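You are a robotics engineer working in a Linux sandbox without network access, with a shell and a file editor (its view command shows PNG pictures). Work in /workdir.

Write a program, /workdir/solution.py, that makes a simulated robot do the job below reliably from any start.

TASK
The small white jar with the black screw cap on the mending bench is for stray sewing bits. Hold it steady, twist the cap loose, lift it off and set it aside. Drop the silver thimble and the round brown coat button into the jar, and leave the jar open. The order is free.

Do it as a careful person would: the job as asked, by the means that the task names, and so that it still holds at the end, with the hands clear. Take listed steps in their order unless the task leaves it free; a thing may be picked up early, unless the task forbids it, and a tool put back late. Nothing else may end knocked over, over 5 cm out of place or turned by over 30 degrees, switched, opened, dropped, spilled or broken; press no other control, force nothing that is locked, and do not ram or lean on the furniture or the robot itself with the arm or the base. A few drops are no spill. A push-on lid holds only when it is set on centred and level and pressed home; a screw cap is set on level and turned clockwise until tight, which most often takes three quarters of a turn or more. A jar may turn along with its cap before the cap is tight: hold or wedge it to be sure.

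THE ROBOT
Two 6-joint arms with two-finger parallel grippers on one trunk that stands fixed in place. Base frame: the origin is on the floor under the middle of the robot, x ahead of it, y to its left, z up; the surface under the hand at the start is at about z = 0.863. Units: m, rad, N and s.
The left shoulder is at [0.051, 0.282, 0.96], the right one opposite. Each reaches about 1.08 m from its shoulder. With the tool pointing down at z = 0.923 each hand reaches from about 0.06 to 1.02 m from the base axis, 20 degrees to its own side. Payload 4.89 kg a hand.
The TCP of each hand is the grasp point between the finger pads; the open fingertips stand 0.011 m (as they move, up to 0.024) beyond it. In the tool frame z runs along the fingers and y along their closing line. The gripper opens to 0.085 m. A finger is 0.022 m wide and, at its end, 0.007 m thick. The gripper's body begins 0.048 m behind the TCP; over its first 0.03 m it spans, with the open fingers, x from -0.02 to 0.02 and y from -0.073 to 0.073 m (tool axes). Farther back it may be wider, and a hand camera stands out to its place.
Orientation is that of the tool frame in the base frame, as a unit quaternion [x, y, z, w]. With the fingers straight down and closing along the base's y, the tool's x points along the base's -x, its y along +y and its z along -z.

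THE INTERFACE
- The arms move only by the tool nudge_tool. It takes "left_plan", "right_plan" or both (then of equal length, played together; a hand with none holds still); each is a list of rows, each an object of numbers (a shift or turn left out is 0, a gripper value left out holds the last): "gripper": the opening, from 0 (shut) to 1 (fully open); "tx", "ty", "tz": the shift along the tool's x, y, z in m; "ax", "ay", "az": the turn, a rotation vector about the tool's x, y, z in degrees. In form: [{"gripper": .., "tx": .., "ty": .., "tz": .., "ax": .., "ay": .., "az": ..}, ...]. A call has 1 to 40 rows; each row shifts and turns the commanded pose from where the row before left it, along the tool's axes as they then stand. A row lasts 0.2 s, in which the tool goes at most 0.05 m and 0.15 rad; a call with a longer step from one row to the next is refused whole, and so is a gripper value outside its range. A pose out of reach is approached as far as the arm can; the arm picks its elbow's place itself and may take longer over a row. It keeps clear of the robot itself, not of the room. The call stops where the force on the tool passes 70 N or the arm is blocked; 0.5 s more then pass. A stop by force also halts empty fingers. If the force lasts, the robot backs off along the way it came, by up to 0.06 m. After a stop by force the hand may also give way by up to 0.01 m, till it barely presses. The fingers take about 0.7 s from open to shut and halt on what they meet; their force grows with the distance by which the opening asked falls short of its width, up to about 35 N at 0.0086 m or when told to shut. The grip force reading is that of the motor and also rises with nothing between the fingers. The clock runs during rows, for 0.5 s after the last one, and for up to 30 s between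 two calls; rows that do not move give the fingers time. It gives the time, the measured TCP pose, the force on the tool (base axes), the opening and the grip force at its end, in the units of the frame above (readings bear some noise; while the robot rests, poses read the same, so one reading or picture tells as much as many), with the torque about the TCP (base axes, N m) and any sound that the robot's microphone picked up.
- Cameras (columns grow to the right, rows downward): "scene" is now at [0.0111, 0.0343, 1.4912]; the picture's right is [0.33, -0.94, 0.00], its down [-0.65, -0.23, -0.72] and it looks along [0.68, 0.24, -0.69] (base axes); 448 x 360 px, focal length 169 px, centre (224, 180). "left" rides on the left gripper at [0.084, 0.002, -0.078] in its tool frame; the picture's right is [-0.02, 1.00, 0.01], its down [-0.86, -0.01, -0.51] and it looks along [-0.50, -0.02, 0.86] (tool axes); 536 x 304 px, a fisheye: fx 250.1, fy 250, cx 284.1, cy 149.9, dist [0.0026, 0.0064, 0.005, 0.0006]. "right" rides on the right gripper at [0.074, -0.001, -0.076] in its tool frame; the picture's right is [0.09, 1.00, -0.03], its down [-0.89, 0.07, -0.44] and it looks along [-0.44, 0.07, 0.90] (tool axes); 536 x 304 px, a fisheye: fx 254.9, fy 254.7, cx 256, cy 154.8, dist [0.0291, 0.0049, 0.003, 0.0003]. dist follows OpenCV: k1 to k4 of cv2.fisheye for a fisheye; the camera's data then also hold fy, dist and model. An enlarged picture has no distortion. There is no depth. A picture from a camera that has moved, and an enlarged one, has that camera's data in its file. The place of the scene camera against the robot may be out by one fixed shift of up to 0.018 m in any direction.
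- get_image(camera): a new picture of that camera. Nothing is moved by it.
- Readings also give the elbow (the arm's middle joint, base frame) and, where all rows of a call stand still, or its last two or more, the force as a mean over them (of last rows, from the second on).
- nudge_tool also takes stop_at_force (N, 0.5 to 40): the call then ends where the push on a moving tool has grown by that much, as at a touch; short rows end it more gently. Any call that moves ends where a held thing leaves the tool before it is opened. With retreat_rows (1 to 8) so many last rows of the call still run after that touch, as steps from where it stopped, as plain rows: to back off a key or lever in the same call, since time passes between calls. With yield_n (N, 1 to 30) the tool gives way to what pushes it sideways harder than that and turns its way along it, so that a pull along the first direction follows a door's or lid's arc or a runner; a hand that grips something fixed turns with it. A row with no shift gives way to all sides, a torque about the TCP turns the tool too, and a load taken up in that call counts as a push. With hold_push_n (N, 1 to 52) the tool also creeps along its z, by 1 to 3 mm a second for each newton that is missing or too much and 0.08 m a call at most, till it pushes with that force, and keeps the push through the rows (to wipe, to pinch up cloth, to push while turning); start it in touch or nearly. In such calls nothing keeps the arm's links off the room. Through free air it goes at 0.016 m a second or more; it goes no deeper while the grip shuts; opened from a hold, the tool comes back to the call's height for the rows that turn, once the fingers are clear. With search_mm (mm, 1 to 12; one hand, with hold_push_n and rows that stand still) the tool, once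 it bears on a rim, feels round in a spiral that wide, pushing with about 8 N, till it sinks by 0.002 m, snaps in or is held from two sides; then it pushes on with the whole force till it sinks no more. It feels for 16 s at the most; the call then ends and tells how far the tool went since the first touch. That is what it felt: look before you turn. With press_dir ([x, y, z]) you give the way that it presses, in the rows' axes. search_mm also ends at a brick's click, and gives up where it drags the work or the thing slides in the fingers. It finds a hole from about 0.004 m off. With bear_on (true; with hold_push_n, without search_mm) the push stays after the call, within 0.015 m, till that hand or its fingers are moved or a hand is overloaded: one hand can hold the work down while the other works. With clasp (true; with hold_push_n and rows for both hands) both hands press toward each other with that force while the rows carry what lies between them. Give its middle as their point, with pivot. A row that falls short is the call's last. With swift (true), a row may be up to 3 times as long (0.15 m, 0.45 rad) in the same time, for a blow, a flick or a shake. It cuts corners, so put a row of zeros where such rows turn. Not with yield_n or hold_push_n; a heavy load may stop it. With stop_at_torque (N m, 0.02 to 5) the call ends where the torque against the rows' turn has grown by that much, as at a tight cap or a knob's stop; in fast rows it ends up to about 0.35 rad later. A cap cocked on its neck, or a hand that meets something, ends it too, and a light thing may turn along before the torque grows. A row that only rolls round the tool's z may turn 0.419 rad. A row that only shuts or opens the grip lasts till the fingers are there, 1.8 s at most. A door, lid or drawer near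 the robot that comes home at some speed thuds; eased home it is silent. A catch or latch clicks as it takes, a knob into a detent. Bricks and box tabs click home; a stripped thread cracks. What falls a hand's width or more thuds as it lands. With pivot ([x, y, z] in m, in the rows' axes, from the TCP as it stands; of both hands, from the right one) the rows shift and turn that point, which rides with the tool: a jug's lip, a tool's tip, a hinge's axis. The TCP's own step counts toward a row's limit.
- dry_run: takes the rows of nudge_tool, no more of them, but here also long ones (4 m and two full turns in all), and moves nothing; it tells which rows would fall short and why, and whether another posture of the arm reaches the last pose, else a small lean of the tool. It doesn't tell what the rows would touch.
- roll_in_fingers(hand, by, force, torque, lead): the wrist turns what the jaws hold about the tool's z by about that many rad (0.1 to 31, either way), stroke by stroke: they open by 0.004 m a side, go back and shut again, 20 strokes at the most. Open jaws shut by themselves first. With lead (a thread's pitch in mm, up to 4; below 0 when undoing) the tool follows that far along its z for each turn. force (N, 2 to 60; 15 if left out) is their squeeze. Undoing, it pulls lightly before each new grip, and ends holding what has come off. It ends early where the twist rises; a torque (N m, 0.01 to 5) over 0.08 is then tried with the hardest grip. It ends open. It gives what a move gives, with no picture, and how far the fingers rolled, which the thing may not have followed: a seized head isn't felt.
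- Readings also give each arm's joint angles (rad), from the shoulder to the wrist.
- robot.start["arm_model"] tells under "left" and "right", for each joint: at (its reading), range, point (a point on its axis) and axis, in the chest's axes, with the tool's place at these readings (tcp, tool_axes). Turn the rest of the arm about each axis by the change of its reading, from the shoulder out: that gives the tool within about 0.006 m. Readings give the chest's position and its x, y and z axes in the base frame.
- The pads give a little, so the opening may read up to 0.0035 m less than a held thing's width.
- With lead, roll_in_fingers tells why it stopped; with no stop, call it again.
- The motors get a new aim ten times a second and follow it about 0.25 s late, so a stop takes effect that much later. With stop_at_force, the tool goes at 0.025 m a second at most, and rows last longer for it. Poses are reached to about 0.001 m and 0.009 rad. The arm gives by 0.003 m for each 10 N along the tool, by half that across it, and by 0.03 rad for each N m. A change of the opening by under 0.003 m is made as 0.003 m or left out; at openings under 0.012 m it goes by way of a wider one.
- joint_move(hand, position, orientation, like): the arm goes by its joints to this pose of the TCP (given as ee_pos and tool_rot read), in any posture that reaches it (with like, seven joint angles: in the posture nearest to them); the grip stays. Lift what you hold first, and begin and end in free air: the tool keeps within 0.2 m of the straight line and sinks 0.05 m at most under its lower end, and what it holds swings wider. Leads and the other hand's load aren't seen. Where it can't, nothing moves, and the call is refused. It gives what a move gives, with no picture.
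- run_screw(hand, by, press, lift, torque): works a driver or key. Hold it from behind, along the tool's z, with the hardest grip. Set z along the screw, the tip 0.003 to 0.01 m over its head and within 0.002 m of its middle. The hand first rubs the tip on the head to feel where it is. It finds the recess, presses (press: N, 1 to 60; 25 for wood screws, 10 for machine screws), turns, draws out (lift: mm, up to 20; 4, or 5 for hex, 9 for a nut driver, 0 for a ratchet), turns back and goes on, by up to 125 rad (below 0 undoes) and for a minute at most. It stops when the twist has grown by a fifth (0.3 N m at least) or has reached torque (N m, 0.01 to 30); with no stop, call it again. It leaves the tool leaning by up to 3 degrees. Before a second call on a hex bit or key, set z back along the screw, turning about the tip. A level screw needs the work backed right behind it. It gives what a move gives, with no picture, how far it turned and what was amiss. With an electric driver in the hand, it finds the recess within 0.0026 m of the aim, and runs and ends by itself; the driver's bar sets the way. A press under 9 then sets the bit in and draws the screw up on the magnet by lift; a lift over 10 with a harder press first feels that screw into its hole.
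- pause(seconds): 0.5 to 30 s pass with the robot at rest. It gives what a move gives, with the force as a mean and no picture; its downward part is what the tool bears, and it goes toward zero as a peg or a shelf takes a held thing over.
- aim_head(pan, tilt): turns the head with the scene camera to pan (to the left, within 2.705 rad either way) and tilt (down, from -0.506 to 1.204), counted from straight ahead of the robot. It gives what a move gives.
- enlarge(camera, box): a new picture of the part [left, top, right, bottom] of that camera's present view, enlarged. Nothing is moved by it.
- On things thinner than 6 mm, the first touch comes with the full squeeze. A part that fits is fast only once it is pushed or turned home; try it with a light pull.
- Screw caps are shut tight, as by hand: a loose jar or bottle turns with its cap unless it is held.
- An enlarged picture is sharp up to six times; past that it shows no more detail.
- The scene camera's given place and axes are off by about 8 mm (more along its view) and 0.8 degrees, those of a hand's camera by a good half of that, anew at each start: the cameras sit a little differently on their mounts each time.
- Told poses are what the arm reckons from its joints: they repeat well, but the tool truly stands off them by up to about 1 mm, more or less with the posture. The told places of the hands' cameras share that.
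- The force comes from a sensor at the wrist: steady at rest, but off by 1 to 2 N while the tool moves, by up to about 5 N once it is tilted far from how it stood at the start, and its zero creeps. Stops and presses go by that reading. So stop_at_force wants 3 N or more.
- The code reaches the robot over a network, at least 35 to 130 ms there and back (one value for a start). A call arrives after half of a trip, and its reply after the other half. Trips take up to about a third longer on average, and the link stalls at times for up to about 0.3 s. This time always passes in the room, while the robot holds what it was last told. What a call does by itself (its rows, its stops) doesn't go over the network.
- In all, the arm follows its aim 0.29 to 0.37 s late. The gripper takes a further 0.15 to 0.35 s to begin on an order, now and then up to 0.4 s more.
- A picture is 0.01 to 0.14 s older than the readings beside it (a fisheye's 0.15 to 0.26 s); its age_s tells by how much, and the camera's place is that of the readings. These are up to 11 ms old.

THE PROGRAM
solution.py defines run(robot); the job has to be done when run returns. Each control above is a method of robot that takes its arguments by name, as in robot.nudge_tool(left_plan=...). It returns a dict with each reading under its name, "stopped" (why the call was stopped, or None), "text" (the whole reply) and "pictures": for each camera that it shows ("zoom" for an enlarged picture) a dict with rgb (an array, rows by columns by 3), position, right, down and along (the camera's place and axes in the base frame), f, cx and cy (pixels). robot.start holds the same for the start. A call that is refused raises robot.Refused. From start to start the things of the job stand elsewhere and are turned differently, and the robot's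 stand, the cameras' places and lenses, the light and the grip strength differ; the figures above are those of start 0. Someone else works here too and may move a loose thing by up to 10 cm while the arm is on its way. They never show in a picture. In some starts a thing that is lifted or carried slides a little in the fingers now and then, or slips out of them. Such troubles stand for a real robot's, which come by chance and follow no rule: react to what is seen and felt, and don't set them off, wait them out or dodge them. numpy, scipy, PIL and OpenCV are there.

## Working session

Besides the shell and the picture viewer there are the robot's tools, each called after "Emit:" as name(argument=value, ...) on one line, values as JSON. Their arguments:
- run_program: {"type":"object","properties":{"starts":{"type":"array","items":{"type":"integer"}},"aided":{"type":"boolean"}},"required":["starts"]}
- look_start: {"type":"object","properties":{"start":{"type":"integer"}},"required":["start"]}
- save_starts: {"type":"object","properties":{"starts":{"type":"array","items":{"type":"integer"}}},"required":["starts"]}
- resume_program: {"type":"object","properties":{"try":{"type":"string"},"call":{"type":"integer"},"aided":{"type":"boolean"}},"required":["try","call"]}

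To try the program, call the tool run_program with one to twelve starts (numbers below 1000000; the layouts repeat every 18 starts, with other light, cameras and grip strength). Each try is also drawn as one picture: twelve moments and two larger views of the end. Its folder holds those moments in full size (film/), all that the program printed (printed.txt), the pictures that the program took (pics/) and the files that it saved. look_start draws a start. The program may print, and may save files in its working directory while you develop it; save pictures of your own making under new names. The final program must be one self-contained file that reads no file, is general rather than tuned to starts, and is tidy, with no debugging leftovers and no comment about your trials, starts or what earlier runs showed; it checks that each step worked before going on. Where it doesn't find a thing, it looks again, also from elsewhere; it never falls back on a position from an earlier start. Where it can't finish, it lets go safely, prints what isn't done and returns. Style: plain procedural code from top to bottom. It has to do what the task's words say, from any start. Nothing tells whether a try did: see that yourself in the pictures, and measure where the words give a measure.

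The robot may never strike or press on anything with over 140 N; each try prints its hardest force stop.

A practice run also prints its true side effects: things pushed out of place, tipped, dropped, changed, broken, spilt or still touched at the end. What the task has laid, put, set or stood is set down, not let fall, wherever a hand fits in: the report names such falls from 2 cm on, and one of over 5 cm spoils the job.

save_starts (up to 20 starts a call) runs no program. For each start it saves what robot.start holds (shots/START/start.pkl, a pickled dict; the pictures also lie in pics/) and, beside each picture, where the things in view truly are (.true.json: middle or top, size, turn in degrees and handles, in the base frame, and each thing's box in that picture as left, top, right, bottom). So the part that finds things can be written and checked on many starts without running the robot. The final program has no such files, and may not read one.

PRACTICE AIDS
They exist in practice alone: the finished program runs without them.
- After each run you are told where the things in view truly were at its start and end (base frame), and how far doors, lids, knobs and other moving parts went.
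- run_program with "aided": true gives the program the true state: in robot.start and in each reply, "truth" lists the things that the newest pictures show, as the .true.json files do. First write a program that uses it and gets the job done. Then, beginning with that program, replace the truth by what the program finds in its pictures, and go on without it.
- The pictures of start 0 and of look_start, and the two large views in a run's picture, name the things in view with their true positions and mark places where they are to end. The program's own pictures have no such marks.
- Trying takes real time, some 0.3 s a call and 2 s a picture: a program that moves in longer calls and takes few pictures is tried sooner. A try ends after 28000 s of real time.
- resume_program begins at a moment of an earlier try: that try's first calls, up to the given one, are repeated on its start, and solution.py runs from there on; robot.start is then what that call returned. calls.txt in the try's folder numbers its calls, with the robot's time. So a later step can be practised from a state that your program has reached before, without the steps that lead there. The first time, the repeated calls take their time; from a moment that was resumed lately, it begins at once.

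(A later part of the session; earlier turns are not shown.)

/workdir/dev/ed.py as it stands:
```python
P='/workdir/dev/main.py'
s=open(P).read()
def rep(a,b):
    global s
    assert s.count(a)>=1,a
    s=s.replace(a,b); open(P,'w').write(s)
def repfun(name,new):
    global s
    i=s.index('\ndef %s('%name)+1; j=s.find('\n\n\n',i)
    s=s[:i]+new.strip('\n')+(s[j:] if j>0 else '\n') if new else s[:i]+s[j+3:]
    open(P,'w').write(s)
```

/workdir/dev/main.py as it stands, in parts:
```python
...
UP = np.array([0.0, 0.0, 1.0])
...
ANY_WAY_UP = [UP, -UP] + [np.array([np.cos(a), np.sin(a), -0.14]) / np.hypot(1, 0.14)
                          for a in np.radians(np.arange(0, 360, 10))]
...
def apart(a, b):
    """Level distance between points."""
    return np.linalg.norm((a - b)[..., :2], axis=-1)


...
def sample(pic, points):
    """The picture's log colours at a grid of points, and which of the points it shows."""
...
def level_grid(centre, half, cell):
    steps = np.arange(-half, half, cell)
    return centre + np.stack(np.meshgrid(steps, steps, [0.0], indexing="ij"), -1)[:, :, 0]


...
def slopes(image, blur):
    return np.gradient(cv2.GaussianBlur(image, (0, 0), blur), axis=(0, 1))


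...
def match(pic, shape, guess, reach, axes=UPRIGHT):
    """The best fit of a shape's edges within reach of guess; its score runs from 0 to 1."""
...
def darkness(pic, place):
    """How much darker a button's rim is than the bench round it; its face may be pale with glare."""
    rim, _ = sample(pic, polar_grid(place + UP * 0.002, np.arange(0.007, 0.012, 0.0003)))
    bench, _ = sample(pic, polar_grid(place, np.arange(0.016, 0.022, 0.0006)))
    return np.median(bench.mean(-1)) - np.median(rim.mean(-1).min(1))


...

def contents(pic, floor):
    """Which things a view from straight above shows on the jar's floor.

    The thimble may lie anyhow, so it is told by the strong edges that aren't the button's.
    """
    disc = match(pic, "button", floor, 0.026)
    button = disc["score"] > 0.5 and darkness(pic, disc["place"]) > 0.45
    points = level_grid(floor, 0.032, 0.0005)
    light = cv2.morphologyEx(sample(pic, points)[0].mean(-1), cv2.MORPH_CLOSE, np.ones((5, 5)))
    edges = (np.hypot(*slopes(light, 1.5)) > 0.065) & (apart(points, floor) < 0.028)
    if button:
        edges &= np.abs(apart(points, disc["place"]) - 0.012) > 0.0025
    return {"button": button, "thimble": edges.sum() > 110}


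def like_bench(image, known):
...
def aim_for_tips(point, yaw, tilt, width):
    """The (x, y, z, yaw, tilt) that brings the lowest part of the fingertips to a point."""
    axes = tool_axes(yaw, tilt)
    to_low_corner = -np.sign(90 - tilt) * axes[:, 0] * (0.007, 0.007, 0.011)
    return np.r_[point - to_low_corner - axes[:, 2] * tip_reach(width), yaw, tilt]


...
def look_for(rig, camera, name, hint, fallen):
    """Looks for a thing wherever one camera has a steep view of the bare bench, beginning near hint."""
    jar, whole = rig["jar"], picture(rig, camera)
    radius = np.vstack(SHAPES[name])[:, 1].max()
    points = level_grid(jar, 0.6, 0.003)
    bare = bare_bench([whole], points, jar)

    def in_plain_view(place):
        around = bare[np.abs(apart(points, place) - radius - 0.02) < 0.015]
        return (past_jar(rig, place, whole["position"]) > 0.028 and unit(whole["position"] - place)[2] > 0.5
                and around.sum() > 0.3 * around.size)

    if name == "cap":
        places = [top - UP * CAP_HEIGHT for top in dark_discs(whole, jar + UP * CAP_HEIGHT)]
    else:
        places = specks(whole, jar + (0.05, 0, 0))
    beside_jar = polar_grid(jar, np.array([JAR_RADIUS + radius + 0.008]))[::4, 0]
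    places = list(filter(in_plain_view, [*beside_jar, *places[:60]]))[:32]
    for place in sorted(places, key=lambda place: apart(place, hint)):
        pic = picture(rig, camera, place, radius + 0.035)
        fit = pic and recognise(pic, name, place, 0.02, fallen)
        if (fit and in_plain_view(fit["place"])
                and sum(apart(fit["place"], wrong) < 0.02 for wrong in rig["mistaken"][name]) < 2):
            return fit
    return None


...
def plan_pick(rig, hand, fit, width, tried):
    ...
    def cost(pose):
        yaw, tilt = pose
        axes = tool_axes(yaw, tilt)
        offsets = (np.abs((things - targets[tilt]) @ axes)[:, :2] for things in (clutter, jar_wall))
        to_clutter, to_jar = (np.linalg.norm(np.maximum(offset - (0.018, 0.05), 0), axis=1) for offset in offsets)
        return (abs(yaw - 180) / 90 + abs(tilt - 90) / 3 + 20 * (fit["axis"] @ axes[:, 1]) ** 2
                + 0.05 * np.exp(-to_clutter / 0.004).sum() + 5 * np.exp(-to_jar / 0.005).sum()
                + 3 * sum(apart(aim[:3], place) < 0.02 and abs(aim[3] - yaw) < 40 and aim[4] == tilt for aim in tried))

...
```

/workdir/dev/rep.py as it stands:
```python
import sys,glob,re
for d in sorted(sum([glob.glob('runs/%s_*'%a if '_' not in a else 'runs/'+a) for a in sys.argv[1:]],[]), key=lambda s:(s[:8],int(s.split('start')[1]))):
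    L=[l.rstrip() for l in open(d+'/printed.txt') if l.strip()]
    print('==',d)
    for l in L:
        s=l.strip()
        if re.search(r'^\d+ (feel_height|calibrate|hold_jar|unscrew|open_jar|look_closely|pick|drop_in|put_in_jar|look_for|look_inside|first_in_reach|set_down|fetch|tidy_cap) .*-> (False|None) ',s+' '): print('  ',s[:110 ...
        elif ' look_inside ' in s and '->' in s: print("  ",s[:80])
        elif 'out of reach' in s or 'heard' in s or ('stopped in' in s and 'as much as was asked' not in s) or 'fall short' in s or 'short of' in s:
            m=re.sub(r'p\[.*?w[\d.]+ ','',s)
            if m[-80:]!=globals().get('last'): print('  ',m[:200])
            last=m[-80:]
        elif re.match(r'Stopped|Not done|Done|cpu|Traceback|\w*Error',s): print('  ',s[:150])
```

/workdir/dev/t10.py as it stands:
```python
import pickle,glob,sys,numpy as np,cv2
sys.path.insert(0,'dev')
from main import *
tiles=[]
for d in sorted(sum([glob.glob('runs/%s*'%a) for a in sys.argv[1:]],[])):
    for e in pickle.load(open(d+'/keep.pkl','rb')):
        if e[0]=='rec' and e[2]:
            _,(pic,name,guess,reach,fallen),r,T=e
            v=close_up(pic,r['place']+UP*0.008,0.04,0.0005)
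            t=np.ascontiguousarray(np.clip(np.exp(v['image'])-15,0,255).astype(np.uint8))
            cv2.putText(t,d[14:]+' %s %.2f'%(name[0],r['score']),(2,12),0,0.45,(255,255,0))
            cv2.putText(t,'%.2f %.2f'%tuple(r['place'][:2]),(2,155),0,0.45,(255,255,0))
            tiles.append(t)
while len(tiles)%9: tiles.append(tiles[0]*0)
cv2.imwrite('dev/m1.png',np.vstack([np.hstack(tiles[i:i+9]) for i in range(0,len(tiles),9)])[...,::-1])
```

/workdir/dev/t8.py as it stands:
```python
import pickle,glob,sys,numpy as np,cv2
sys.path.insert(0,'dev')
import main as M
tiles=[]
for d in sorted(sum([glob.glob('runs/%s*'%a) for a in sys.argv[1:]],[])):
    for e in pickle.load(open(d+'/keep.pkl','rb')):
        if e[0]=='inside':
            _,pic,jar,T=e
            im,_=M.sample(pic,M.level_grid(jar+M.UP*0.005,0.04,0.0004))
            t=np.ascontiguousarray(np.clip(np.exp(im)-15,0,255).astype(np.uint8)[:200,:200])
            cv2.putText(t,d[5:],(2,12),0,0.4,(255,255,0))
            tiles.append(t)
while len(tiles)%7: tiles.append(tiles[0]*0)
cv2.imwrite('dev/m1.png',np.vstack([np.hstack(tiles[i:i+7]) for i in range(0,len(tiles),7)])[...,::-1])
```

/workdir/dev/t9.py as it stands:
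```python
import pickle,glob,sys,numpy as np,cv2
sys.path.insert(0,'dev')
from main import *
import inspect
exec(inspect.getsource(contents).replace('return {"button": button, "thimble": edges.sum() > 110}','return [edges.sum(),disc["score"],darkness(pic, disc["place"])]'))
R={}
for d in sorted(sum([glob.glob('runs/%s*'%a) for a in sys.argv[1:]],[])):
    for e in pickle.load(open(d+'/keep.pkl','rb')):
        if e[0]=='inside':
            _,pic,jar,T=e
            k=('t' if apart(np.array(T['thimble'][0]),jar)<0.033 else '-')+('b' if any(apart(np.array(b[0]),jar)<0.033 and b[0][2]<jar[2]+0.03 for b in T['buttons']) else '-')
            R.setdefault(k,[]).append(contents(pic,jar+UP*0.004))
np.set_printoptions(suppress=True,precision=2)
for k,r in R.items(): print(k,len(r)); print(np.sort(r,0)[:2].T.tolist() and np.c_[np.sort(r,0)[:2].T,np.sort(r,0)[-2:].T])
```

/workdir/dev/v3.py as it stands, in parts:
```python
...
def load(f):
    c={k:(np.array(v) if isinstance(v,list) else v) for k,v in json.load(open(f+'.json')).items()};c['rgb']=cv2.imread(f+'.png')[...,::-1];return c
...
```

Emit:
run_program(starts=[20,27,24,25], aided=true)

```text
start 20: the program ran to its end; ended at 647 s after 1046 calls; force stops 0; side effects: none; picture: runs/018_start20/film.png
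truly, at the start (base frame, m): odds jar middle [0.269, -0.008, 0.89], turned -167.0 degrees; thimble middle [0.434, -0.161, 0.863], turned 110.0 degrees; coat button middle [0.393, 0.176, 0.855], turned 140.0 degrees; thread tension dial middle [0.707, 0.09, 1.088], turned to 90.0 degrees (shut 0.0, open 180.0); bobbin winder middle [0.737, -0.112, 1.131], slid to 0.0 (shut 0.0, open 0.014); heat press clamp lever middle [0.712, 0.364, 1.066], turned to 100.0 degrees (shut 0.0, open 100.0); sewing machine handwheel middle [0.767, -0.19, 1.063], turned to 0.0 degrees (shut 0.0, open 360.0); presser foot lever middle [0.762, 0.207, 1.017], slid to 0.0002 (shut 0.0, open 0.015); needle bar middle [0.744, 0.168, 0.982], slid to -0.0 (shut 0.0, open 0.014); sewing machine run switch middle [0.701, -0.125, 0.978], turned to -10.0 degrees (shut -10.0, open 10.0); shuttle cover middle [0.675, 0.167, 0.894], turned to -0.0 degrees (shut 0.0, open 80.0); thread spool middle [0.785, -0.032, 1.148], turned -180.0 degrees; thread spool middle [0.541, -0.191, 0.878], turned 179.0 degrees; cocktail napkin middle [0.552, 0.124, 0.854], its own corners [[0.466, 0.219, 0.854], [0.455, 0.043, 0.854], [0.633, 0.031, 0.854], [0.643, 0.208, 0.854]], 100% lying open; thread spool middle [0.473, -0.242, 0.878], turned 164.0 degrees; iron-on patch middle [0.487, 0.332, 0.854], turned -108.0 degrees
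truly, at the end (base frame, m): odds jar middle [0.27, -0.009, 0.89], turned -166.0 degrees; thimble middle [0.283, 0.009, 0.867], turned -110.0 degrees; coat button middle [0.273, -0.023, 0.859], turned -154.0 degrees; thread spool middle [0.473, -0.242, 0.878], turned 164.0 degrees; iron-on patch middle [0.487, 0.332, 0.854], turned -108.0 degrees; odds jar cap middle [0.341, -0.119, 0.861], turned 83.0 degrees; empty bobbin middle [0.536, -0.291, 0.859], turned -178.0 degrees; thread spool middle [0.541, -0.191, 0.878], turned 179.0 degrees; lint roller middle [0.561, -0.505, 0.879], turned 151.0 degrees; sewing tape measure middle [0.59, -0.352, 0.861], turned -67.0 degrees; denim offcut middle [0.529, 0.523, 0.855], its own corners [[0.458, 0.594, 0.855], [0.46, 0.457, 0.856], [0.597, 0.454, 0.854], [0.595, 0.591, 0.856]], 100% lying open; iron-on patch middle [0.607, 0.308, 0.854], turned -170.0 degrees; heat press clamp lever middle [0.712, 0.365, 1.067], turned to 99.1 degrees (shut 0.0, open 100.0); heat press dial middle [0.613, 0.451, 0.884], turned to 0.0 degrees (shut 0.0, open 200.0); size tab middle [0.401, -0.034, 0.854], turned -40.0 degrees; empty bobbin middle [0.591, -0.18, 0.859], turned 176.0 degrees
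truly, parts that move: thread tension dial turns from 0 (shut) to 180 (open) degrees: 90 at the start, 90 to 90 on the way, 90 at the end; bobbin winder slides from 0 (shut) to 14 (open) mm: 0 at the start, 0 to 0 on the way, 0 at the end; heat press clamp lever turns from 0 (shut) to 100 (open) degrees: 100 at the start, 99.1 to 100 on the way, 99.1 at the end; sewing machine handwheel turns from 0 (shut) to 360 (open) degrees: 0 at the start, 0 to 0 on the way, 0 at the end; presser foot lever slides from 0 (shut) to 15 (open) mm: 0.2 at the start, 0.2 to 0.2 on the way, 0.2 at the end; needle bar slides from 0 (shut) to 14 (open) mm: -0 at the start, -0 to -0 on the way, -0 at the end; sewing machine run switch turns from -10 (shut) to 10 (open) degrees: -10 at the start, -10 to -10 on the way, -10 at the end; shuttle cover turns from 0 (shut) to 80 (open) degrees: -0 at the start, -0 to -0 on the way, -0 at the end

start 27: the program ran to its end; ended at 454 s after 547 calls; force stops 1, the hardest at 70 N; side effects: loose button is still touched; loose button was dropped, not set down; picture: runs/018_start27/film.png
truly, at the start (base frame, m): odds jar middle [0.364, 0.016, 0.904], turned -174.0 degrees; thimble middle [0.447, -0.209, 0.877], turned -28.0 degrees; coat button middle [0.3, 0.296, 0.869], turned -26.0 degrees; odds jar cap middle [0.364, 0.016, 0.937], turned -174.0 degrees; thread spool middle [0.551, -0.203, 0.893], turned -168.0 degrees; thread spool middle [0.583, -0.091, 0.893], turned -154.0 degrees; size tab middle [0.537, -0.074, 0.869], turned -69.0 degrees; bobbin winder middle [0.791, -0.028, 1.145], slid to 0.0 (shut 0.0, open 0.014); thread tension dial middle [0.751, 0.173, 1.103], turned to 90.0 degrees (shut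 0.0, open 180.0); coat button middle [0.536, 0.037, 0.869], turned -177.0 degrees; sewing machine run switch middle [0.756, -0.042, 0.993], turned to -10.0 degrees (shut -10.0, open 10.0); empty bobbin middle [0.648, -0.202, 0.874], turned 165.0 degrees; empty bobbin middle [0.669, -0.116, 0.874], turned 139.0 degrees; sewing tape measure middle [0.614, -0.279, 0.875], turned -165.0 degrees; sewing machine handwheel middle [0.825, -0.104, 1.078], turned to 0.0 degrees (shut 0.0, open 360.0); sewing machine power switch middle [0.732, -0.066, 0.906], turned to -10.0 degrees (shut -10.0, open 10.0)
truly, at the end (base frame, m): odds jar middle [0.364, 0.016, 0.904], turned -174.0 degrees; thimble middle [0.372, 0.004, 0.88], turned -88.0 degrees; odds jar cap middle [0.363, -0.114, 0.875], turned 76.0 degrees; thread spool middle [0.551, -0.203, 0.893], turned -168.0 degrees; lint roller middle [0.612, -0.447, 0.894], turned 152.0 degrees; sewing tape measure middle [0.614, -0.279, 0.875], turned -165.0 degrees; cocktail napkin middle [0.594, 0.199, 0.869], its own corners [[0.503, 0.29, 0.869], [0.502, 0.113, 0.869], [0.68, 0.11, 0.869], [0.681, 0.287, 0.869]], 100% lying open; iron-on patch middle [0.564, 0.497, 0.869], turned -167.0 degrees; heat press clamp lever middle [0.742, 0.447, 1.081], turned to 100.0 degrees (shut 0.0, open 100.0); thread spool middle [0.583, -0.091, 0.893], turned -154.0 degrees; iron-on patch middle [0.65, 0.403, 0.869], turned 172.0 degrees; size tab middle [0.537, -0.074, 0.869], turned -69.0 degrees; empty bobbin middle [0.648, -0.202, 0.874], turned 165.0 degrees; thread tension dial middle [0.751, 0.173, 1.103], turned to 90.0 degrees (shut 0.0, open 180.0); folded glasses middle [0.593, -0.577, 0.889], turned -125.0 degrees; heat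 press dial middle [0.639, 0.529, 0.899], turned to 0.0 degrees (shut 0.0, open 200.0)
truly, parts that move: bobbin winder slides from 0 (shut) to 14 (open) mm: 0 at the start, 0 to 0 on the way, 0 at the end; thread tension dial turns from 0 (shut) to 180 (open) degrees: 90 at the start, 90 to 90 on the way, 90 at the end; sewing machine run switch turns from -10 (shut) to 10 (open) degrees: -10 at the start, -10 to -10 on the way, -10 at the end; sewing machine handwheel turns from 0 (shut) to 360 (open) degrees: 0 at the start, 0 to 0 on the way, 0 at the end; sewing machine power switch turns from -10 (shut) to 10 (open) degrees: -10 at the start, -10 to -10 on the way, -10 at the end; heat press clamp lever turns from 0 (shut) to 100 (open) degrees: 100 at the start, 100 to 100 on the way, 100 at the end; shuttle cover turns from 0 (shut) to 80 (open) degrees: -0 at the start, -0 to -0 on the way, -0 at the end; stitch count dial turns from 0 (shut) to 90 (open) degrees: 0 at the start, 0 to 0 on the way, 0 at the end

start 24: the program ran to its end; ended at 237 s after 189 calls; force stops 0; side effects: none; picture: runs/018_start24/film.png
truly, at the start (base frame, m): odds jar middle [0.373, -0.112, 0.905], turned 168.0 degrees; thimble middle [0.449, -0.123, 0.878], turned 0.0 degrees; coat button middle [0.454, 0.116, 0.87], turned -4.0 degrees; odds jar cap middle [0.373, -0.112, 0.937], turned 168.0 degrees; bobbin winder middle [0.828, -0.258, 1.146], slid to 0.0 (shut 0.0, open 0.014); thread spool middle [0.53, -0.282, 0.893], turned 146.0 degrees; thread spool middle [0.559, -0.366, 0.893], turned 174.0 degrees; size tab middle [0.473, -0.18, 0.869], turned -151.0 degrees; sewing machine run switch middle [0.792, -0.267, 0.993], turned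 to -10.0 degrees (shut -10.0, open 10.0); sewing machine handwheel middle [0.851, -0.338, 1.078], turned to 0.0 degrees (shut 0.0, open 360.0); coat button middle [0.531, -0.152, 0.87], turned 175.0 degrees; thread spool middle [0.884, -0.182, 1.163], turned 175.0 degrees; sewing tape measure middle [0.594, -0.464, 0.876], turned 2.0 degrees; empty bobbin middle [0.646, -0.416, 0.874], turned 128.0 degrees; empty bobbin middle [0.695, -0.337, 0.874], turned 148.0 degrees
truly, at the end (base frame, m): odds jar middle [0.373, -0.111, 0.905], turned 168.0 degrees; thimble middle [0.355, -0.109, 0.88], turned 120.0 degrees; coat button middle [0.387, -0.125, 0.874], turned 23.0 degrees; odds jar cap middle [0.374, -0.239, 0.876], turned 58.0 degrees; thread spool middle [0.559, -0.366, 0.893], turned 174.0 degrees; thread spool middle [0.53, -0.282, 0.893], turned 146.0 degrees; sewing tape measure middle [0.594, -0.464, 0.876], turned 2.0 degrees; size tab middle [0.473, -0.18, 0.869], turned -151.0 degrees; empty bobbin middle [0.646, -0.416, 0.874], turned 128.0 degrees; coat button middle [0.531, -0.152, 0.87], turned 175.0 degrees; denim offcut middle [0.681, 0.394, 0.87], its own corners [[0.617, 0.472, 0.87], [0.606, 0.335, 0.871], [0.742, 0.319, 0.869], [0.753, 0.456, 0.871]], 100% lying open; empty bobbin middle [0.695, -0.337, 0.874], turned 148.0 degrees; lint roller middle [0.691, -0.63, 0.894], turned 156.0 degrees; iron-on patch middle [0.698, 0.268, 0.869], turned 145.0 degrees; iron-on patch middle [0.692, 0.2, 0.869], turned -130.0 degrees
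truly, parts that move: bobbin winder slides from 0 (shut) to 14 (open) mm: 0 at the start, 0 to 0 on the way, 0 at the end; sewing machine run switch turns from -10 (shut) to 10 (open) degrees: -10 at the start, -10 to -10 on the way, -10 at the end; sewing machine handwheel turns from 0 (shut) to 360 (open) degrees: 0 at the start, 0 to 0 on the way, 0 at the end; heat press dial turns from 0 (shut) to 200 (open) degrees: 0 at the start, 0 to 0 on the way, 0 at the end; stitch count dial turns from 0 (shut) to 90 (open) degrees: 0 at the start, 0 to 0 on the way, 0 at the end; sewing machine power switch turns from -10 (shut) to 10 (open) degrees: -10 at the start, -10 to -10 on the way, -10 at the end; shuttle cover turns from 0 (shut) to 80 (open) degrees: -0 at the start, -0 to -0 on the way, -0 at the end

start 25: the program ran to its end; ended at 222 s after 160 calls; force stops 0; side effects: none; picture: runs/018_start25/film.png
truly, at the start (base frame, m): odds jar middle [0.387, -0.043, 0.904], turned 172.0 degrees; thimble middle [0.46, -0.266, 0.877], turned 132.0 degrees; coat button middle [0.417, 0.138, 0.869], turned -130.0 degrees; heat press clamp lever middle [0.74, 0.357, 1.081], turned to 100.0 degrees (shut 0.0, open 100.0); presser foot lever middle [0.79, 0.2, 1.031], slid to 0.0002 (shut 0.0, open 0.015); cocktail napkin middle [0.58, 0.116, 0.868], its own corners [[0.494, 0.211, 0.868], [0.484, 0.035, 0.868], [0.661, 0.024, 0.869], [0.671, 0.2, 0.869]], 100% lying open; shuttle cover middle [0.703, 0.16, 0.908], turned to -0.0 degrees (shut 0.0, open 80.0); iron-on patch middle [0.559, 0.311, 0.869], turned 151.0 degrees; odds jar cap middle [0.387, -0.043, 0.937], turned 172.0 degrees; thread spool middle [0.504, -0.202, 0.893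], turned -147.0 degrees; thread spool middle [0.814, -0.039, 1.163], turned -179.0 degrees; bobbin winder middle [0.766, -0.12, 1.145], slid to 0.0 (shut 0.0, open 0.014); iron-on patch middle [0.599, 0.412, 0.869], turned 137.0 degrees; thread spool middle [0.515, -0.291, 0.893], turned 167.0 degrees; sewing machine middle [0.794, 0.011, 1.025], turned -89.0 degrees; coat button middle [0.57, -0.042, 0.869], turned -179.0 degrees
truly, at the end (base frame, m): odds jar middle [0.389, -0.047, 0.904], turned 173.0 degrees; thimble middle [0.381, -0.061, 0.884], turned -37.0 degrees; coat button middle [0.37, -0.051, 0.873], turned -124.0 degrees; thread spool middle [0.515, -0.291, 0.893], turned 167.0 degrees; thread spool middle [0.504, -0.202, 0.893], turned -147.0 degrees; odds jar cap middle [0.388, -0.174, 0.875], turned 64.0 degrees; iron-on patch middle [0.559, 0.311, 0.869], turned 151.0 degrees; lint roller middle [0.569, -0.521, 0.894], turned -173.0 degrees; sewing tape measure middle [0.595, -0.414, 0.875], turned -82.0 degrees; heat press clamp lever middle [0.74, 0.357, 1.081], turned to 100.0 degrees (shut 0.0, open 100.0); iron-on patch middle [0.599, 0.412, 0.869], turned 137.0 degrees; empty bobbin middle [0.632, -0.291, 0.874], turned 129.0 degrees; heat press dial middle [0.64, 0.444, 0.899], turned to 0.0 degrees (shut 0.0, open 200.0); empty bobbin middle [0.575, -0.178, 0.874], turned 171.0 degrees; denim offcut middle [0.556, 0.515, 0.87], its own corners [[0.485, 0.586, 0.869], [0.487, 0.449, 0.87], [0.624, 0.447, 0.869], [0.622, 0.584, 0.87]], 100% lying open; size tab middle [0.541, -0.143, 0.868], turned -111.0 degrees
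truly, parts that move: heat press clamp lever turns from 0 (shut) to 100 (open) degrees: 100 at the start, 100 to 100 on the way, 100 at the end; presser foot lever slides from 0 (shut) to 15 (open) mm: 0.2 at the start, 0.2 to 0.2 on the way, 0.2 at the end; shuttle cover turns from 0 (shut) to 80 (open) degrees: -0 at the start, -0 to -0 on the way, -0 at the end; bobbin winder slides from 0 (shut) to 14 (open) mm: 0 at the start, 0 to 0 on the way, 0 at the end; heat press dial turns from 0 (shut) to 200 (open) degrees: 0 at the start, 0 to 0 on the way, 0 at the end; sewing machine run switch turns from -10 (shut) to 10 (open) degrees: -10 at the start, -10 to -10 on the way, -10 at the end; stitch count dial turns from 0 (shut) to 90 (open) degrees: 0 at the start, 0 to 0 on the way, 0 at the end; sewing machine power switch turns from -10 (shut) to 10 (open) degrees: -10 at the start, -10 to -10 on the way, -10 at the end
```

```bash
cd /workdir; cat > dev/rep.sh <<'EOF'
python dev/rep.py $@ | cut -c1-170 | grep -v "look_inside" | awk '{if ($2=="look_for") {n++} else {if(n) print "   look_for x" n; n=0; print}}'
EOF
sh dev/rep.sh 018; awk '/> pick  left button/{f=1} f' runs/018_start27/printed.txt | grep -v "match\|recognise\|darkness\|sight_jar" | head -40 | sed 's/the force on the tool changed by as much.*/TOUCH/' | cut -c1-260
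```

```text
== runs/018_start20
   look_for x1
   348 look_closely  right thimble [ 0.458  -0.168   0.8531] True -> None
   look_for x2
   393 look_closely  left thimble [0.6924 0.3901 0.8531] True -> None
   look_for x2
   439 look_closely  left thimble [0.6924 0.39   0.8531] True -> None
   look_for x7
   543 look_closely  right thimble [ 0.4849 -0.476   0.8531] True -> None
   look_for x9
   647 fetch  thimble [ 0.27   -0.0091  0.9831] True -> None
   647 put_in_jar  thimble -> False
   Not done: the thimble isn't seen in the jar
   cpu 140
== runs/018_start24
   look_for x1
   Done: the thimble and the button are in the open jar.
   cpu 9
== runs/018_start25
   Done: the thimble and the button are in the open jar.
   cpu 7
== runs/018_start27
   170 set_grip  left 0.0000 -> None ['stops so far: 1, the hardest at 70 N', 'stopped in row 1 (left hand): the force on the tool passed its limit at 70 N (the readings 
   176 pick  left button fit(button 0.86 [0.3004 0.2966 0.8677]) list0 -> False
   209 pick  left button fit(button 0.87 [0.299  0.2975 0.8677]) list1[  0.3037   0.2966   0.8991 180.      65.  
   239 pick  left button fit(button 0.81 [0.2988 0.2953 0.8677]) list2[  0.3037   0.2966   0.8991 180.      65.  
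   271 pick  left button fit(button 0.84 [0.299  0.2971 0.8677]) list3[  0.3037   0.2966   0.8991 180.      65.  
   301 move  left [  0.3804   0.0159   0.9977 180.      90.    ] 0.0200 -> False ['heard: thud', 'stops so far: 1, the hardest at 70 N', 'stopped in row 8 (left hand): th
   303 set_grip  left 0.0120 -> None ['heard: thud', 'stops so far: 1, the hardest at 70 N']
   look_for x9
   374 fetch  button [0.3424 0.1517 0.9977] True -> None
   374 put_in_jar  button -> False
   398 move  right [ 0.4519 -0.2096  0.9977] 0.0200 -> False ['stops so far: 1, the hardest at 70 N', 'stopped in row 7 (right hand): the held thing left the tool; the co
   Not done: the brown button isn't seen in the jar
   cpu 24
    > pick  left button fit(button 0.86 [0.3004 0.2966 0.8677]) list0
      156 first_in_reach  left <genexpr> -> list3[  0.3037   0.2966   0.9991 180.      65.    ] 
      158 set_grip  left 0.0360 -> None p[0.3032, 0.2965, 0.9971] F[0.1, 0.4, 0.3] Tz0.0 w0.0364 
      160 move  left [  0.3037   0.2966   0.9991 180.      65.    ] 0.0050 8 -> True p[0.304, 0.2965, 0.9987] F[0.3, 0.1, 0.0] Tz-0.01 w0.0364 
      165 move  left [  0.3037   0.2966   0.8991 180.      65.    ] 0.0050 5 -> True p[0.3039, 0.2969, 0.8996] F[0.2, 0.4, -0.2] Tz0.04 w0.0364 
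      168 move  left [  0.3037   0.2966   0.8851 180.      65.    ] 0.0010 4 -> False p[0.304, 0.2969, 0.8935] F[0.0, 0.3, 0.4] Tz0.02 w0.0364 ["stopped in row 10 (left hand): TOUCH
      169 move  left [0.3037 0.2966 0.894 ] -> True p[0.304, 0.2969, 0.8935] F[-0.1, 0.4, 0.1] Tz0.03 w0.0364 
TRUE coat button ([0.298, 0.297, 0.869], 0) -24.0
      170 set_grip  left 0.0000 -> None p[0.3056, 0.2971, 0.8973] F[0.1, 0.3, -1.0] Tz0.02 w0.0 ['stops so far: 1, the hardest at 70 N', 'stopped in row 1 (left hand): the force on the tool passed its limit at 70 N (the readings are from after the stop); the c
      172 set_grip  left 0.0360 -> None p[0.3057, 0.2971, 0.8977] F[0.1, 0.2, -0.7] Tz0.01 w0.036 ['stops so far: 1, the hardest at 70 N']
      174 move  left [0.3037 0.2966 0.9977] -> True p[0.3053, 0.2969, 1.0012] F[0.0, 0.5, -0.7] Tz0.01 w0.036 ['stops so far: 1, the hardest at 70 N']
      176 set_grip  left 0.0850 -> None p[0.3053, 0.2968, 1.0013] F[-0.1, 0.6, -1.0] Tz0.03 w0.0853 ['stops so far: 1, the hardest at 70 N']
    176 pick  left button fit(button 0.86 [0.3004 0.2966 0.8677]) list0 -> False 
    > find_jar 
      178 move  left (np.float64(0.36), 0.32, np.float64(1.1477), 180, 80) -> True p[0.3608, 0.3201, 1.151] F[-0.2, -0.1, -0.7] Tz-0.01 w0.0853 ['stops so far: 1, the hardest at 70 N']
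      180 move  left (np.float64(0.37), 0.32, np.float64(1.1477), 180, 80) -> True p[0.3712, 0.3201, 1.151] F[0.3, 0.6, -0.1] Tz0.0 w0.0853 ['stops so far: 1, the hardest at 70 N']
      181 move  right (np.float64(0.37), -0.32, np.float64(1.1477), 180, 80) -> True p[0.3705, -0.3202, 1.1469] F[-0.4, 0.2, -1.2] Tz-0.02 w0.0853 ['stops so far: 1, the hardest at 70 N']
    181 find_jar  -> None 
    > look_for  scene button [0.3004 0.2966 0.8677] True
    181 look_for  scene button [0.3004 0.2966 0.8677] True -> fit(button 0.88 [0.302  0.2973 0.8677]) 
    > look_closely  left button [0.302  0.2973 0.8677] True
      181 first_in_reach  left <genexpr> -> list1[  0.302    0.2973   0.9977 180.      90.    ] 
      184 move  left [  0.252    0.2973   0.9977 180.      90.    ] -> True p[0.2536, 0.2978, 1.0008] F[0.5, -0.1, 0.3] Tz0.01 w0.0853 ['stops so far: 1, the hardest at 70 N']
      187 move  left [  0.302    0.2973   0.9977 180.      90.    ] 0.0050 8 -> True p[0.3038, 0.2979, 1.0008] F[-0.2, -0.8, 0.1] Tz-0.01 w0.0853 ['stops so far: 1, the hardest at 70 N']
    187 look_closely  left button [0.302  0.2973 0.8677] True -> fit(button 0.87 [0.299  0.2975 0.8677]) 
    > pick  left button fit(button 0.87 [0.299  0.2975 0.8677]) list1[  0.3037   0.2966   0.8991 180.      65.    ]
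      187 first_in_reach  left <genexpr> -> list3[  0.3016   0.2996   0.9991 220.      65.    ] 
      190 set_grip  left 0.0360 -> None p[0.3041, 0.2979, 1.0006] F[-0.3, -0.3, 0.0] Tz0.0 w0.036 ['stops so far: 1, the hardest at 70 N']
      192 move  left [  0.3016   0.2996   0.9991 220.      65.    ] 0.0050 8 -> True p[0.3037, 0.3005, 1.0027] F[-0.3, -0.3, 0.0] Tz-0.01 w0.036 ['stops so far: 1, the hardest at 70 N']
      196 move  left [  0.3016   0.2996   0.8991 220.      65.    ] 0.0050 5 -> True p[0.3039, 0.3005, 0.9028] F[-0.4, -0.8, 0.0] Tz-0.02 w0.036 ['stops so far: 1, the hardest at 70 N']
      200 move  left [  0.3016   0.2996   0.8851 220.      65.    ] 0.0010 4 -> False p[0.304, 0.3006, 0.8935] F[-0.7, -0.5, 0.4] Tz0.01 w0.036 ['stops so far: 1, the hardest at 70 N', "stopped in row 13 (left hand): TOUCH
      201 move  left [0.3016 0.2996 0.894 ] -> True p[0.304, 0.3006, 0.8935] F[-0.5, -0.5, 0.2] Tz0.0 w0.036 ['stops so far: 1, the hardest at 70 N']
TRUE coat button ([0.298, 0.295, 0.869], 1) -21.0
      203 set_grip  left 0.0000 -> None p[0.3051, 0.3011, 0.8968] F[0.4, 0.4, 9.7] Tz-0.04 w0.0 ['stops so far: 1, the hardest at 70 N']
TRUE coat button ([0.298, 0.295, 0.869], 0) -21.0
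      205 set_grip  left 0.0360 -> None p[0.3051, 0.3011, 0.8973] F[-0.4, -0.1, 0.2] Tz-0.01 w0.036 ['stops so far: 1, the hardest at 70 N']
      207 move  left [0.3016 0.2996 0.9977] -> True p[0.3034, 0.3005, 0.9974] F[-0.8, -0.4, 0.1] Tz-0.02 w0.036 ['stops so far: 1, the hardest at 70 N']
      209 set_grip  left 0.0850 -> None p[0.3034, 0.3004, 0.9973] F[-0.7, -0.4, 0.1] Tz-0.02 w0.0853 ['stops so far: 1, the hardest at 70 N']
    209 pick  left button fit(button 0.87 [0.299  0.2975 0.8677]) list1[  0.3037   0.2966   0.8991 180.      65.    ] -> False 
    > find_jar 
```

View /workdir/runs/018_start27/film.png

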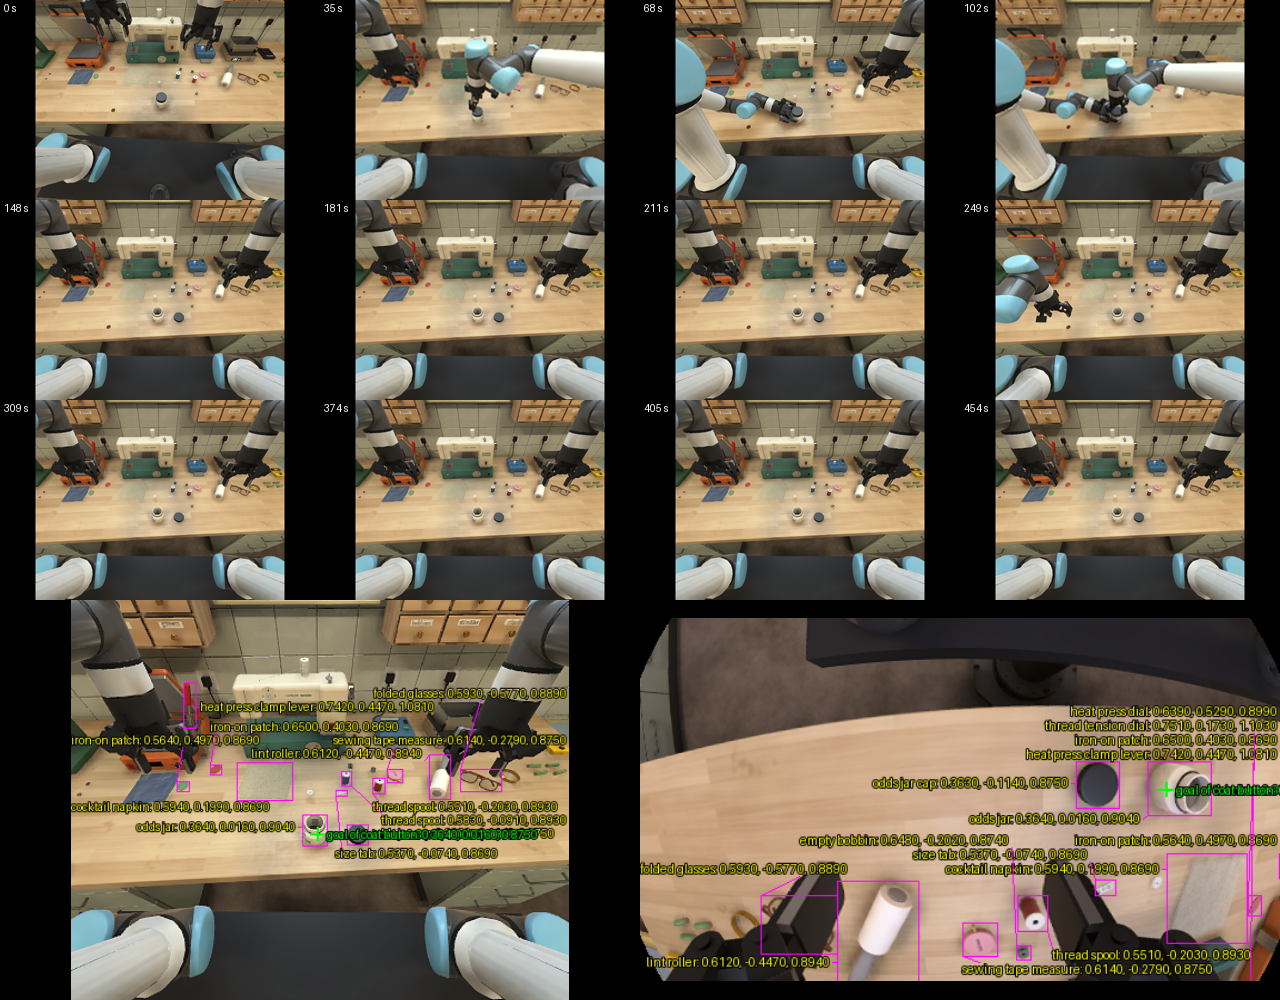

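```bash
cd /workdir; grep -h "first_in_reach.*list3" runs/01[4567]*/printed.txt | awk '{print $(NF-2), $(NF-1)}' | sort | uniq -c | sort -rn | head -20; grep "first_in_reach.*list3" runs/014_start0/printed.txt runs/018_start20/printed.txt | cut -c1-150; python dev/t9.py 017 018; python dev/t8.py 018_start20; cp dev/m1.png dev/m2.png; python dev/t10.py 018_start20; python - <<'EOF'
import cv2,numpy as np
a=cv2.imread('/workdir/dev/m1.png');b=cv2.imread('/workdir/dev/m2.png')
b=cv2.resize(b,(a.shape[1],b.shape[0]*a.shape[1]//b.shape[1]))
cv2.imwrite('/workdir/dev/m1.png',np.vstack([b,a]))
EOF
```

```text
     44 180. 90.
      5 230. 65.
      4 150. 90.
      3 220. 65.
      2 190. 90.
      2 100. 90.
      1 250. 90.
      1 250. 102.
      1 230. 90.
      1 220. 90.
      1 220. 102.
      1 200. 90.
      1 170. 90.
      1 160. 90.
      1 120. 90.
runs/014_start0/printed.txt:      147 first_in_reach  left <genexpr> -> list3[  0.2642   0.3523   0.9914 170.      90.    ] 
runs/014_start0/printed.txt:      191 first_in_reach  right <genexpr> -> list3[  0.608   -0.026    0.9914 180.      90.    ] 
runs/018_start20/printed.txt:      154 first_in_reach  left <genexpr> -> list3[  0.3938   0.1754   0.982  180.      90.    ] 
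runs/018_start20/printed.txt:      195 first_in_reach  left <genexpr> -> list3[  0.2822   0.0478   0.9838 260.      78.    ] 
runs/018_start20/printed.txt:      241 first_in_reach  right <genexpr> -> list3[  0.4363  -0.1609   0.982  180.      90.    ] 
runs/018_start20/printed.txt:      282 first_in_reach  right <genexpr> -> list3[  0.3235  -0.0348   0.9838 140.      78.    ] 
-- 8
[[  0.     0.    23.   388.  ]
 [  0.19   0.21   0.58   0.87]
 [ -0.02  -0.01   0.93   1.05]]
t- 2
[[139.   232.   139.   232.  ]
 [  0.4    0.47   0.4    0.47]
 [  0.15   0.22   0.15   0.22]]
-b 8
[[0.   0.   0.   0.  ]
 [0.86 0.87 0.92 0.92]
 [0.8  0.81 1.1  1.14]]
tb 7
[[ 34.   166.   422.   512.  ]
 [  0.69   0.75   0.89   0.91]
 [  0.73   0.82   1.2    1.22]]
```

View /workdir/dev/m1.png

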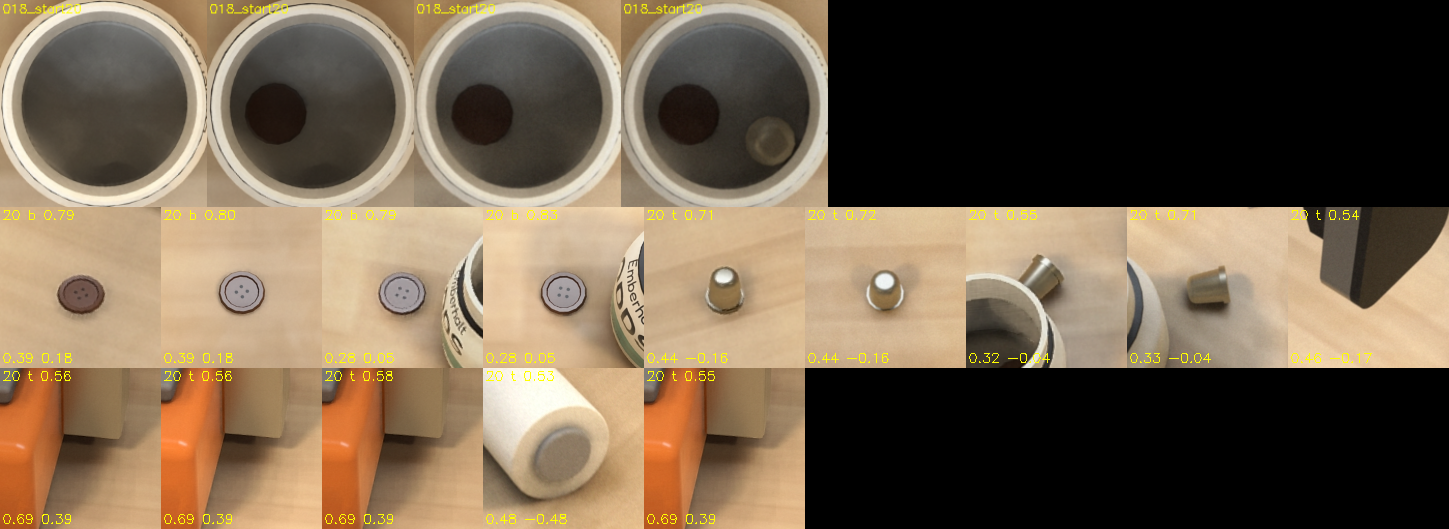

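```bash
cd /workdir; cat > dev/t14.py <<'EOF'
import pickle,glob,sys,os,numpy as np,cv2
sys.path.insert(0,'dev')
from main import *
from multiprocessing import Pool
cv2.setNumThreads(1)
E=[]
for d in sorted(sum([glob.glob('runs/%s*'%a) for a in sys.argv[1:]],[])):
    if d.endswith(('017_start19','017_start25')): continue
    for e in pickle.load(open(d+'/keep.pkl','rb')):
        if e[0]=='inside':
            _,pic,jar,T=e
            E.append((int(apart(np.array(T['thimble'][0]),jar)<0.033),pic,jar+UP*0.004))
pickle.dump(E,open('dev/inside.pkl','wb'))
def one(i):
    k,pic,floor=E[i]
    disc = match(pic, "button", floor, 0.026)
    button = disc["score"] > 0.5 and darkness(pic, disc["place"]) > 0.45
    points = level_grid(floor, 0.032, 0.0005)
    image=sample(pic, points)[0]
    out=[]
    for ch in (image.mean(-1),image[...,0].copy()):
        light = cv2.morphologyEx(ch, cv2.MORPH_CLOSE, np.ones((5, 5)))
        e=np.hypot(*slopes(light, 1.5))*(apart(points, floor) < 0.028)
        r=apart(points, disc["place"]) if button else points[...,0]*0+1
        for a,b in ((0.065,0.04),(0.075,0.04),(0.075,0.045)):
            out.append((e>np.select([r<0.0095,r>0.0145],[a,b],9)).sum())
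    shade = np.exp(np.median(image[apart(points,floor)<0.028], axis=0)) - 15
    out.append(100*match(dict(pic,rgb=np.maximum(pic["rgb"], 0.85*shade)),'thimble',floor,0.026,ANY_WAY_UP)['score'])
    return out
with Pool(2) as p: R=np.array(p.map(one,range(len(E)))).round()
K=np.array([e[0] for e in E]); np.set_printoptions(suppress=True)
print((K==0).sum(),'neg\n',np.sort(R[K==0],0)[-4:],'\n',K.sum(),'pos\n',np.sort(R[K==1],0)[:4])
p=R[K==1]; print(p[np.argsort(p[:,-1])[:4]]); print(p[np.argsort(p[:,1])[:4]])
EOF
python dev/t14.py 009 010 014 015 016 017 018
```

```text
39 neg
 [[ 35.  29.  17.  37.  31.  10.  38.]
 [ 47.  47.  29.  38.  37.  20.  38.]
 [ 63.  63.  33.  47.  47.  27.  45.]
 [167. 139.  91.  58.  58.  36.  45.]] 
 32 pos
 [[263. 220. 191. 263. 227. 227.  55.]
 [279. 239. 220. 291. 236. 234.  57.]
 [295. 295. 234. 303. 303. 260.  57.]
 [344. 339. 306. 358. 329. 268.  61.]]
[[453. 417. 390. 523. 448. 412.  55.]
 [344. 344. 308. 303. 303. 260.  57.]
 [544. 531. 468. 542. 526. 469.  57.]
 [635. 635. 560. 596. 596. 545.  61.]]
[[279. 220. 220. 291. 227. 227.  89.]
 [263. 239. 234. 263. 236. 234.  82.]
 [295. 295. 191. 359. 359. 268.  85.]
 [373. 339. 306. 393. 375. 324.  61.]]
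```

```bash
cd /workdir/dev; python - <<'EOF'
from ed import *
repfun('contents','''
def contents(pic, floor):
    """Which things a view from straight above shows on the jar's floor.

    The thimble may lie anyhow, so it is told by the edges that aren't the button's outline or its faint groove.
    """
    disc = match(pic, "button", floor, 0.026)
    button = disc["score"] > 0.5 and darkness(pic, disc["place"]) > 0.45
    points = level_grid(floor, 0.032, 0.0005)
    red = cv2.morphologyEx(sample(pic, points)[0], cv2.MORPH_CLOSE, np.ones((5, 5)))[..., 0]
    edges = np.hypot(*slopes(red, 1.5)) * (apart(points, floor) < 0.028)
    from_button = apart(points, disc["place"]) if button else np.inf
    others = (edges > 0.04) & (from_button > 0.0145) | (edges > 0.07) & (from_button < 0.0095)
    return {"button": button, "thimble": others.sum() > 110}
''')
rep('(0.007, 0.007, 0.011)','(0.0095, 0.0095, 0.011)')
rep('abs(tilt - 90) / 3 +','((tilt - 90) / 6) ** 2 +')
rep('''        if (fit and in_plain_view(fit["place"])
''','''        if (fit and in_plain_view(fit["place"]) and (fit["score"] > 0.6 or apart(place, hint) < 0.13)
''')
EOF
cd ..; python - <<'EOF'
import sys,pickle; sys.path.insert(0,'/workdir/dev')
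from main import *
E=pickle.load(open('/workdir/dev/inside.pkl','rb'))
print(sum(bool(contents(p,f)['thimble'])==bool(k) for k,p,f in E),len(E))
EOF
cat dev/main.py dev/dbg.py > solution.py; sed -n '/^def look_for/,/^def search/p' dev/main.py
```

```text
71 71
def look_for(rig, camera, name, hint, fallen):
    """Looks for a thing wherever one camera has a steep view of the bare bench, beginning near hint."""
    jar, whole = rig["jar"], picture(rig, camera)
    radius = np.vstack(SHAPES[name])[:, 1].max()
    points = level_grid(jar, 0.6, 0.003)
    bare = bare_bench([whole], points, jar)

    def in_plain_view(place):
        around = bare[np.abs(apart(points, place) - radius - 0.02) < 0.015]
        return (past_jar(rig, place, whole["position"]) > 0.028 and unit(whole["position"] - place)[2] > 0.5
                and around.sum() > 0.3 * around.size)

    if name == "cap":
        places = [top - UP * CAP_HEIGHT for top in dark_discs(whole, jar + UP * CAP_HEIGHT)]
    else:
        places = specks(whole, jar + (0.05, 0, 0))
    beside_jar = polar_grid(jar, np.array([JAR_RADIUS + radius + 0.008]))[::4, 0]
    places = list(filter(in_plain_view, [*beside_jar, *places[:60]]))[:32]
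    for place in sorted(places, key=lambda place: apart(place, hint)):
        pic = picture(rig, camera, place, radius + 0.035)
        fit = pic and recognise(pic, name, place, 0.02, fallen)
        if (fit and in_plain_view(fit["place"]) and (fit["score"] > 0.6 or apart(place, hint) < 0.13)
                and sum(apart(fit["place"], wrong) < 0.02 for wrong in rig["mistaken"][name]) < 2):
            return fit
    return None


def search(rig, name, hint, fallen):
```

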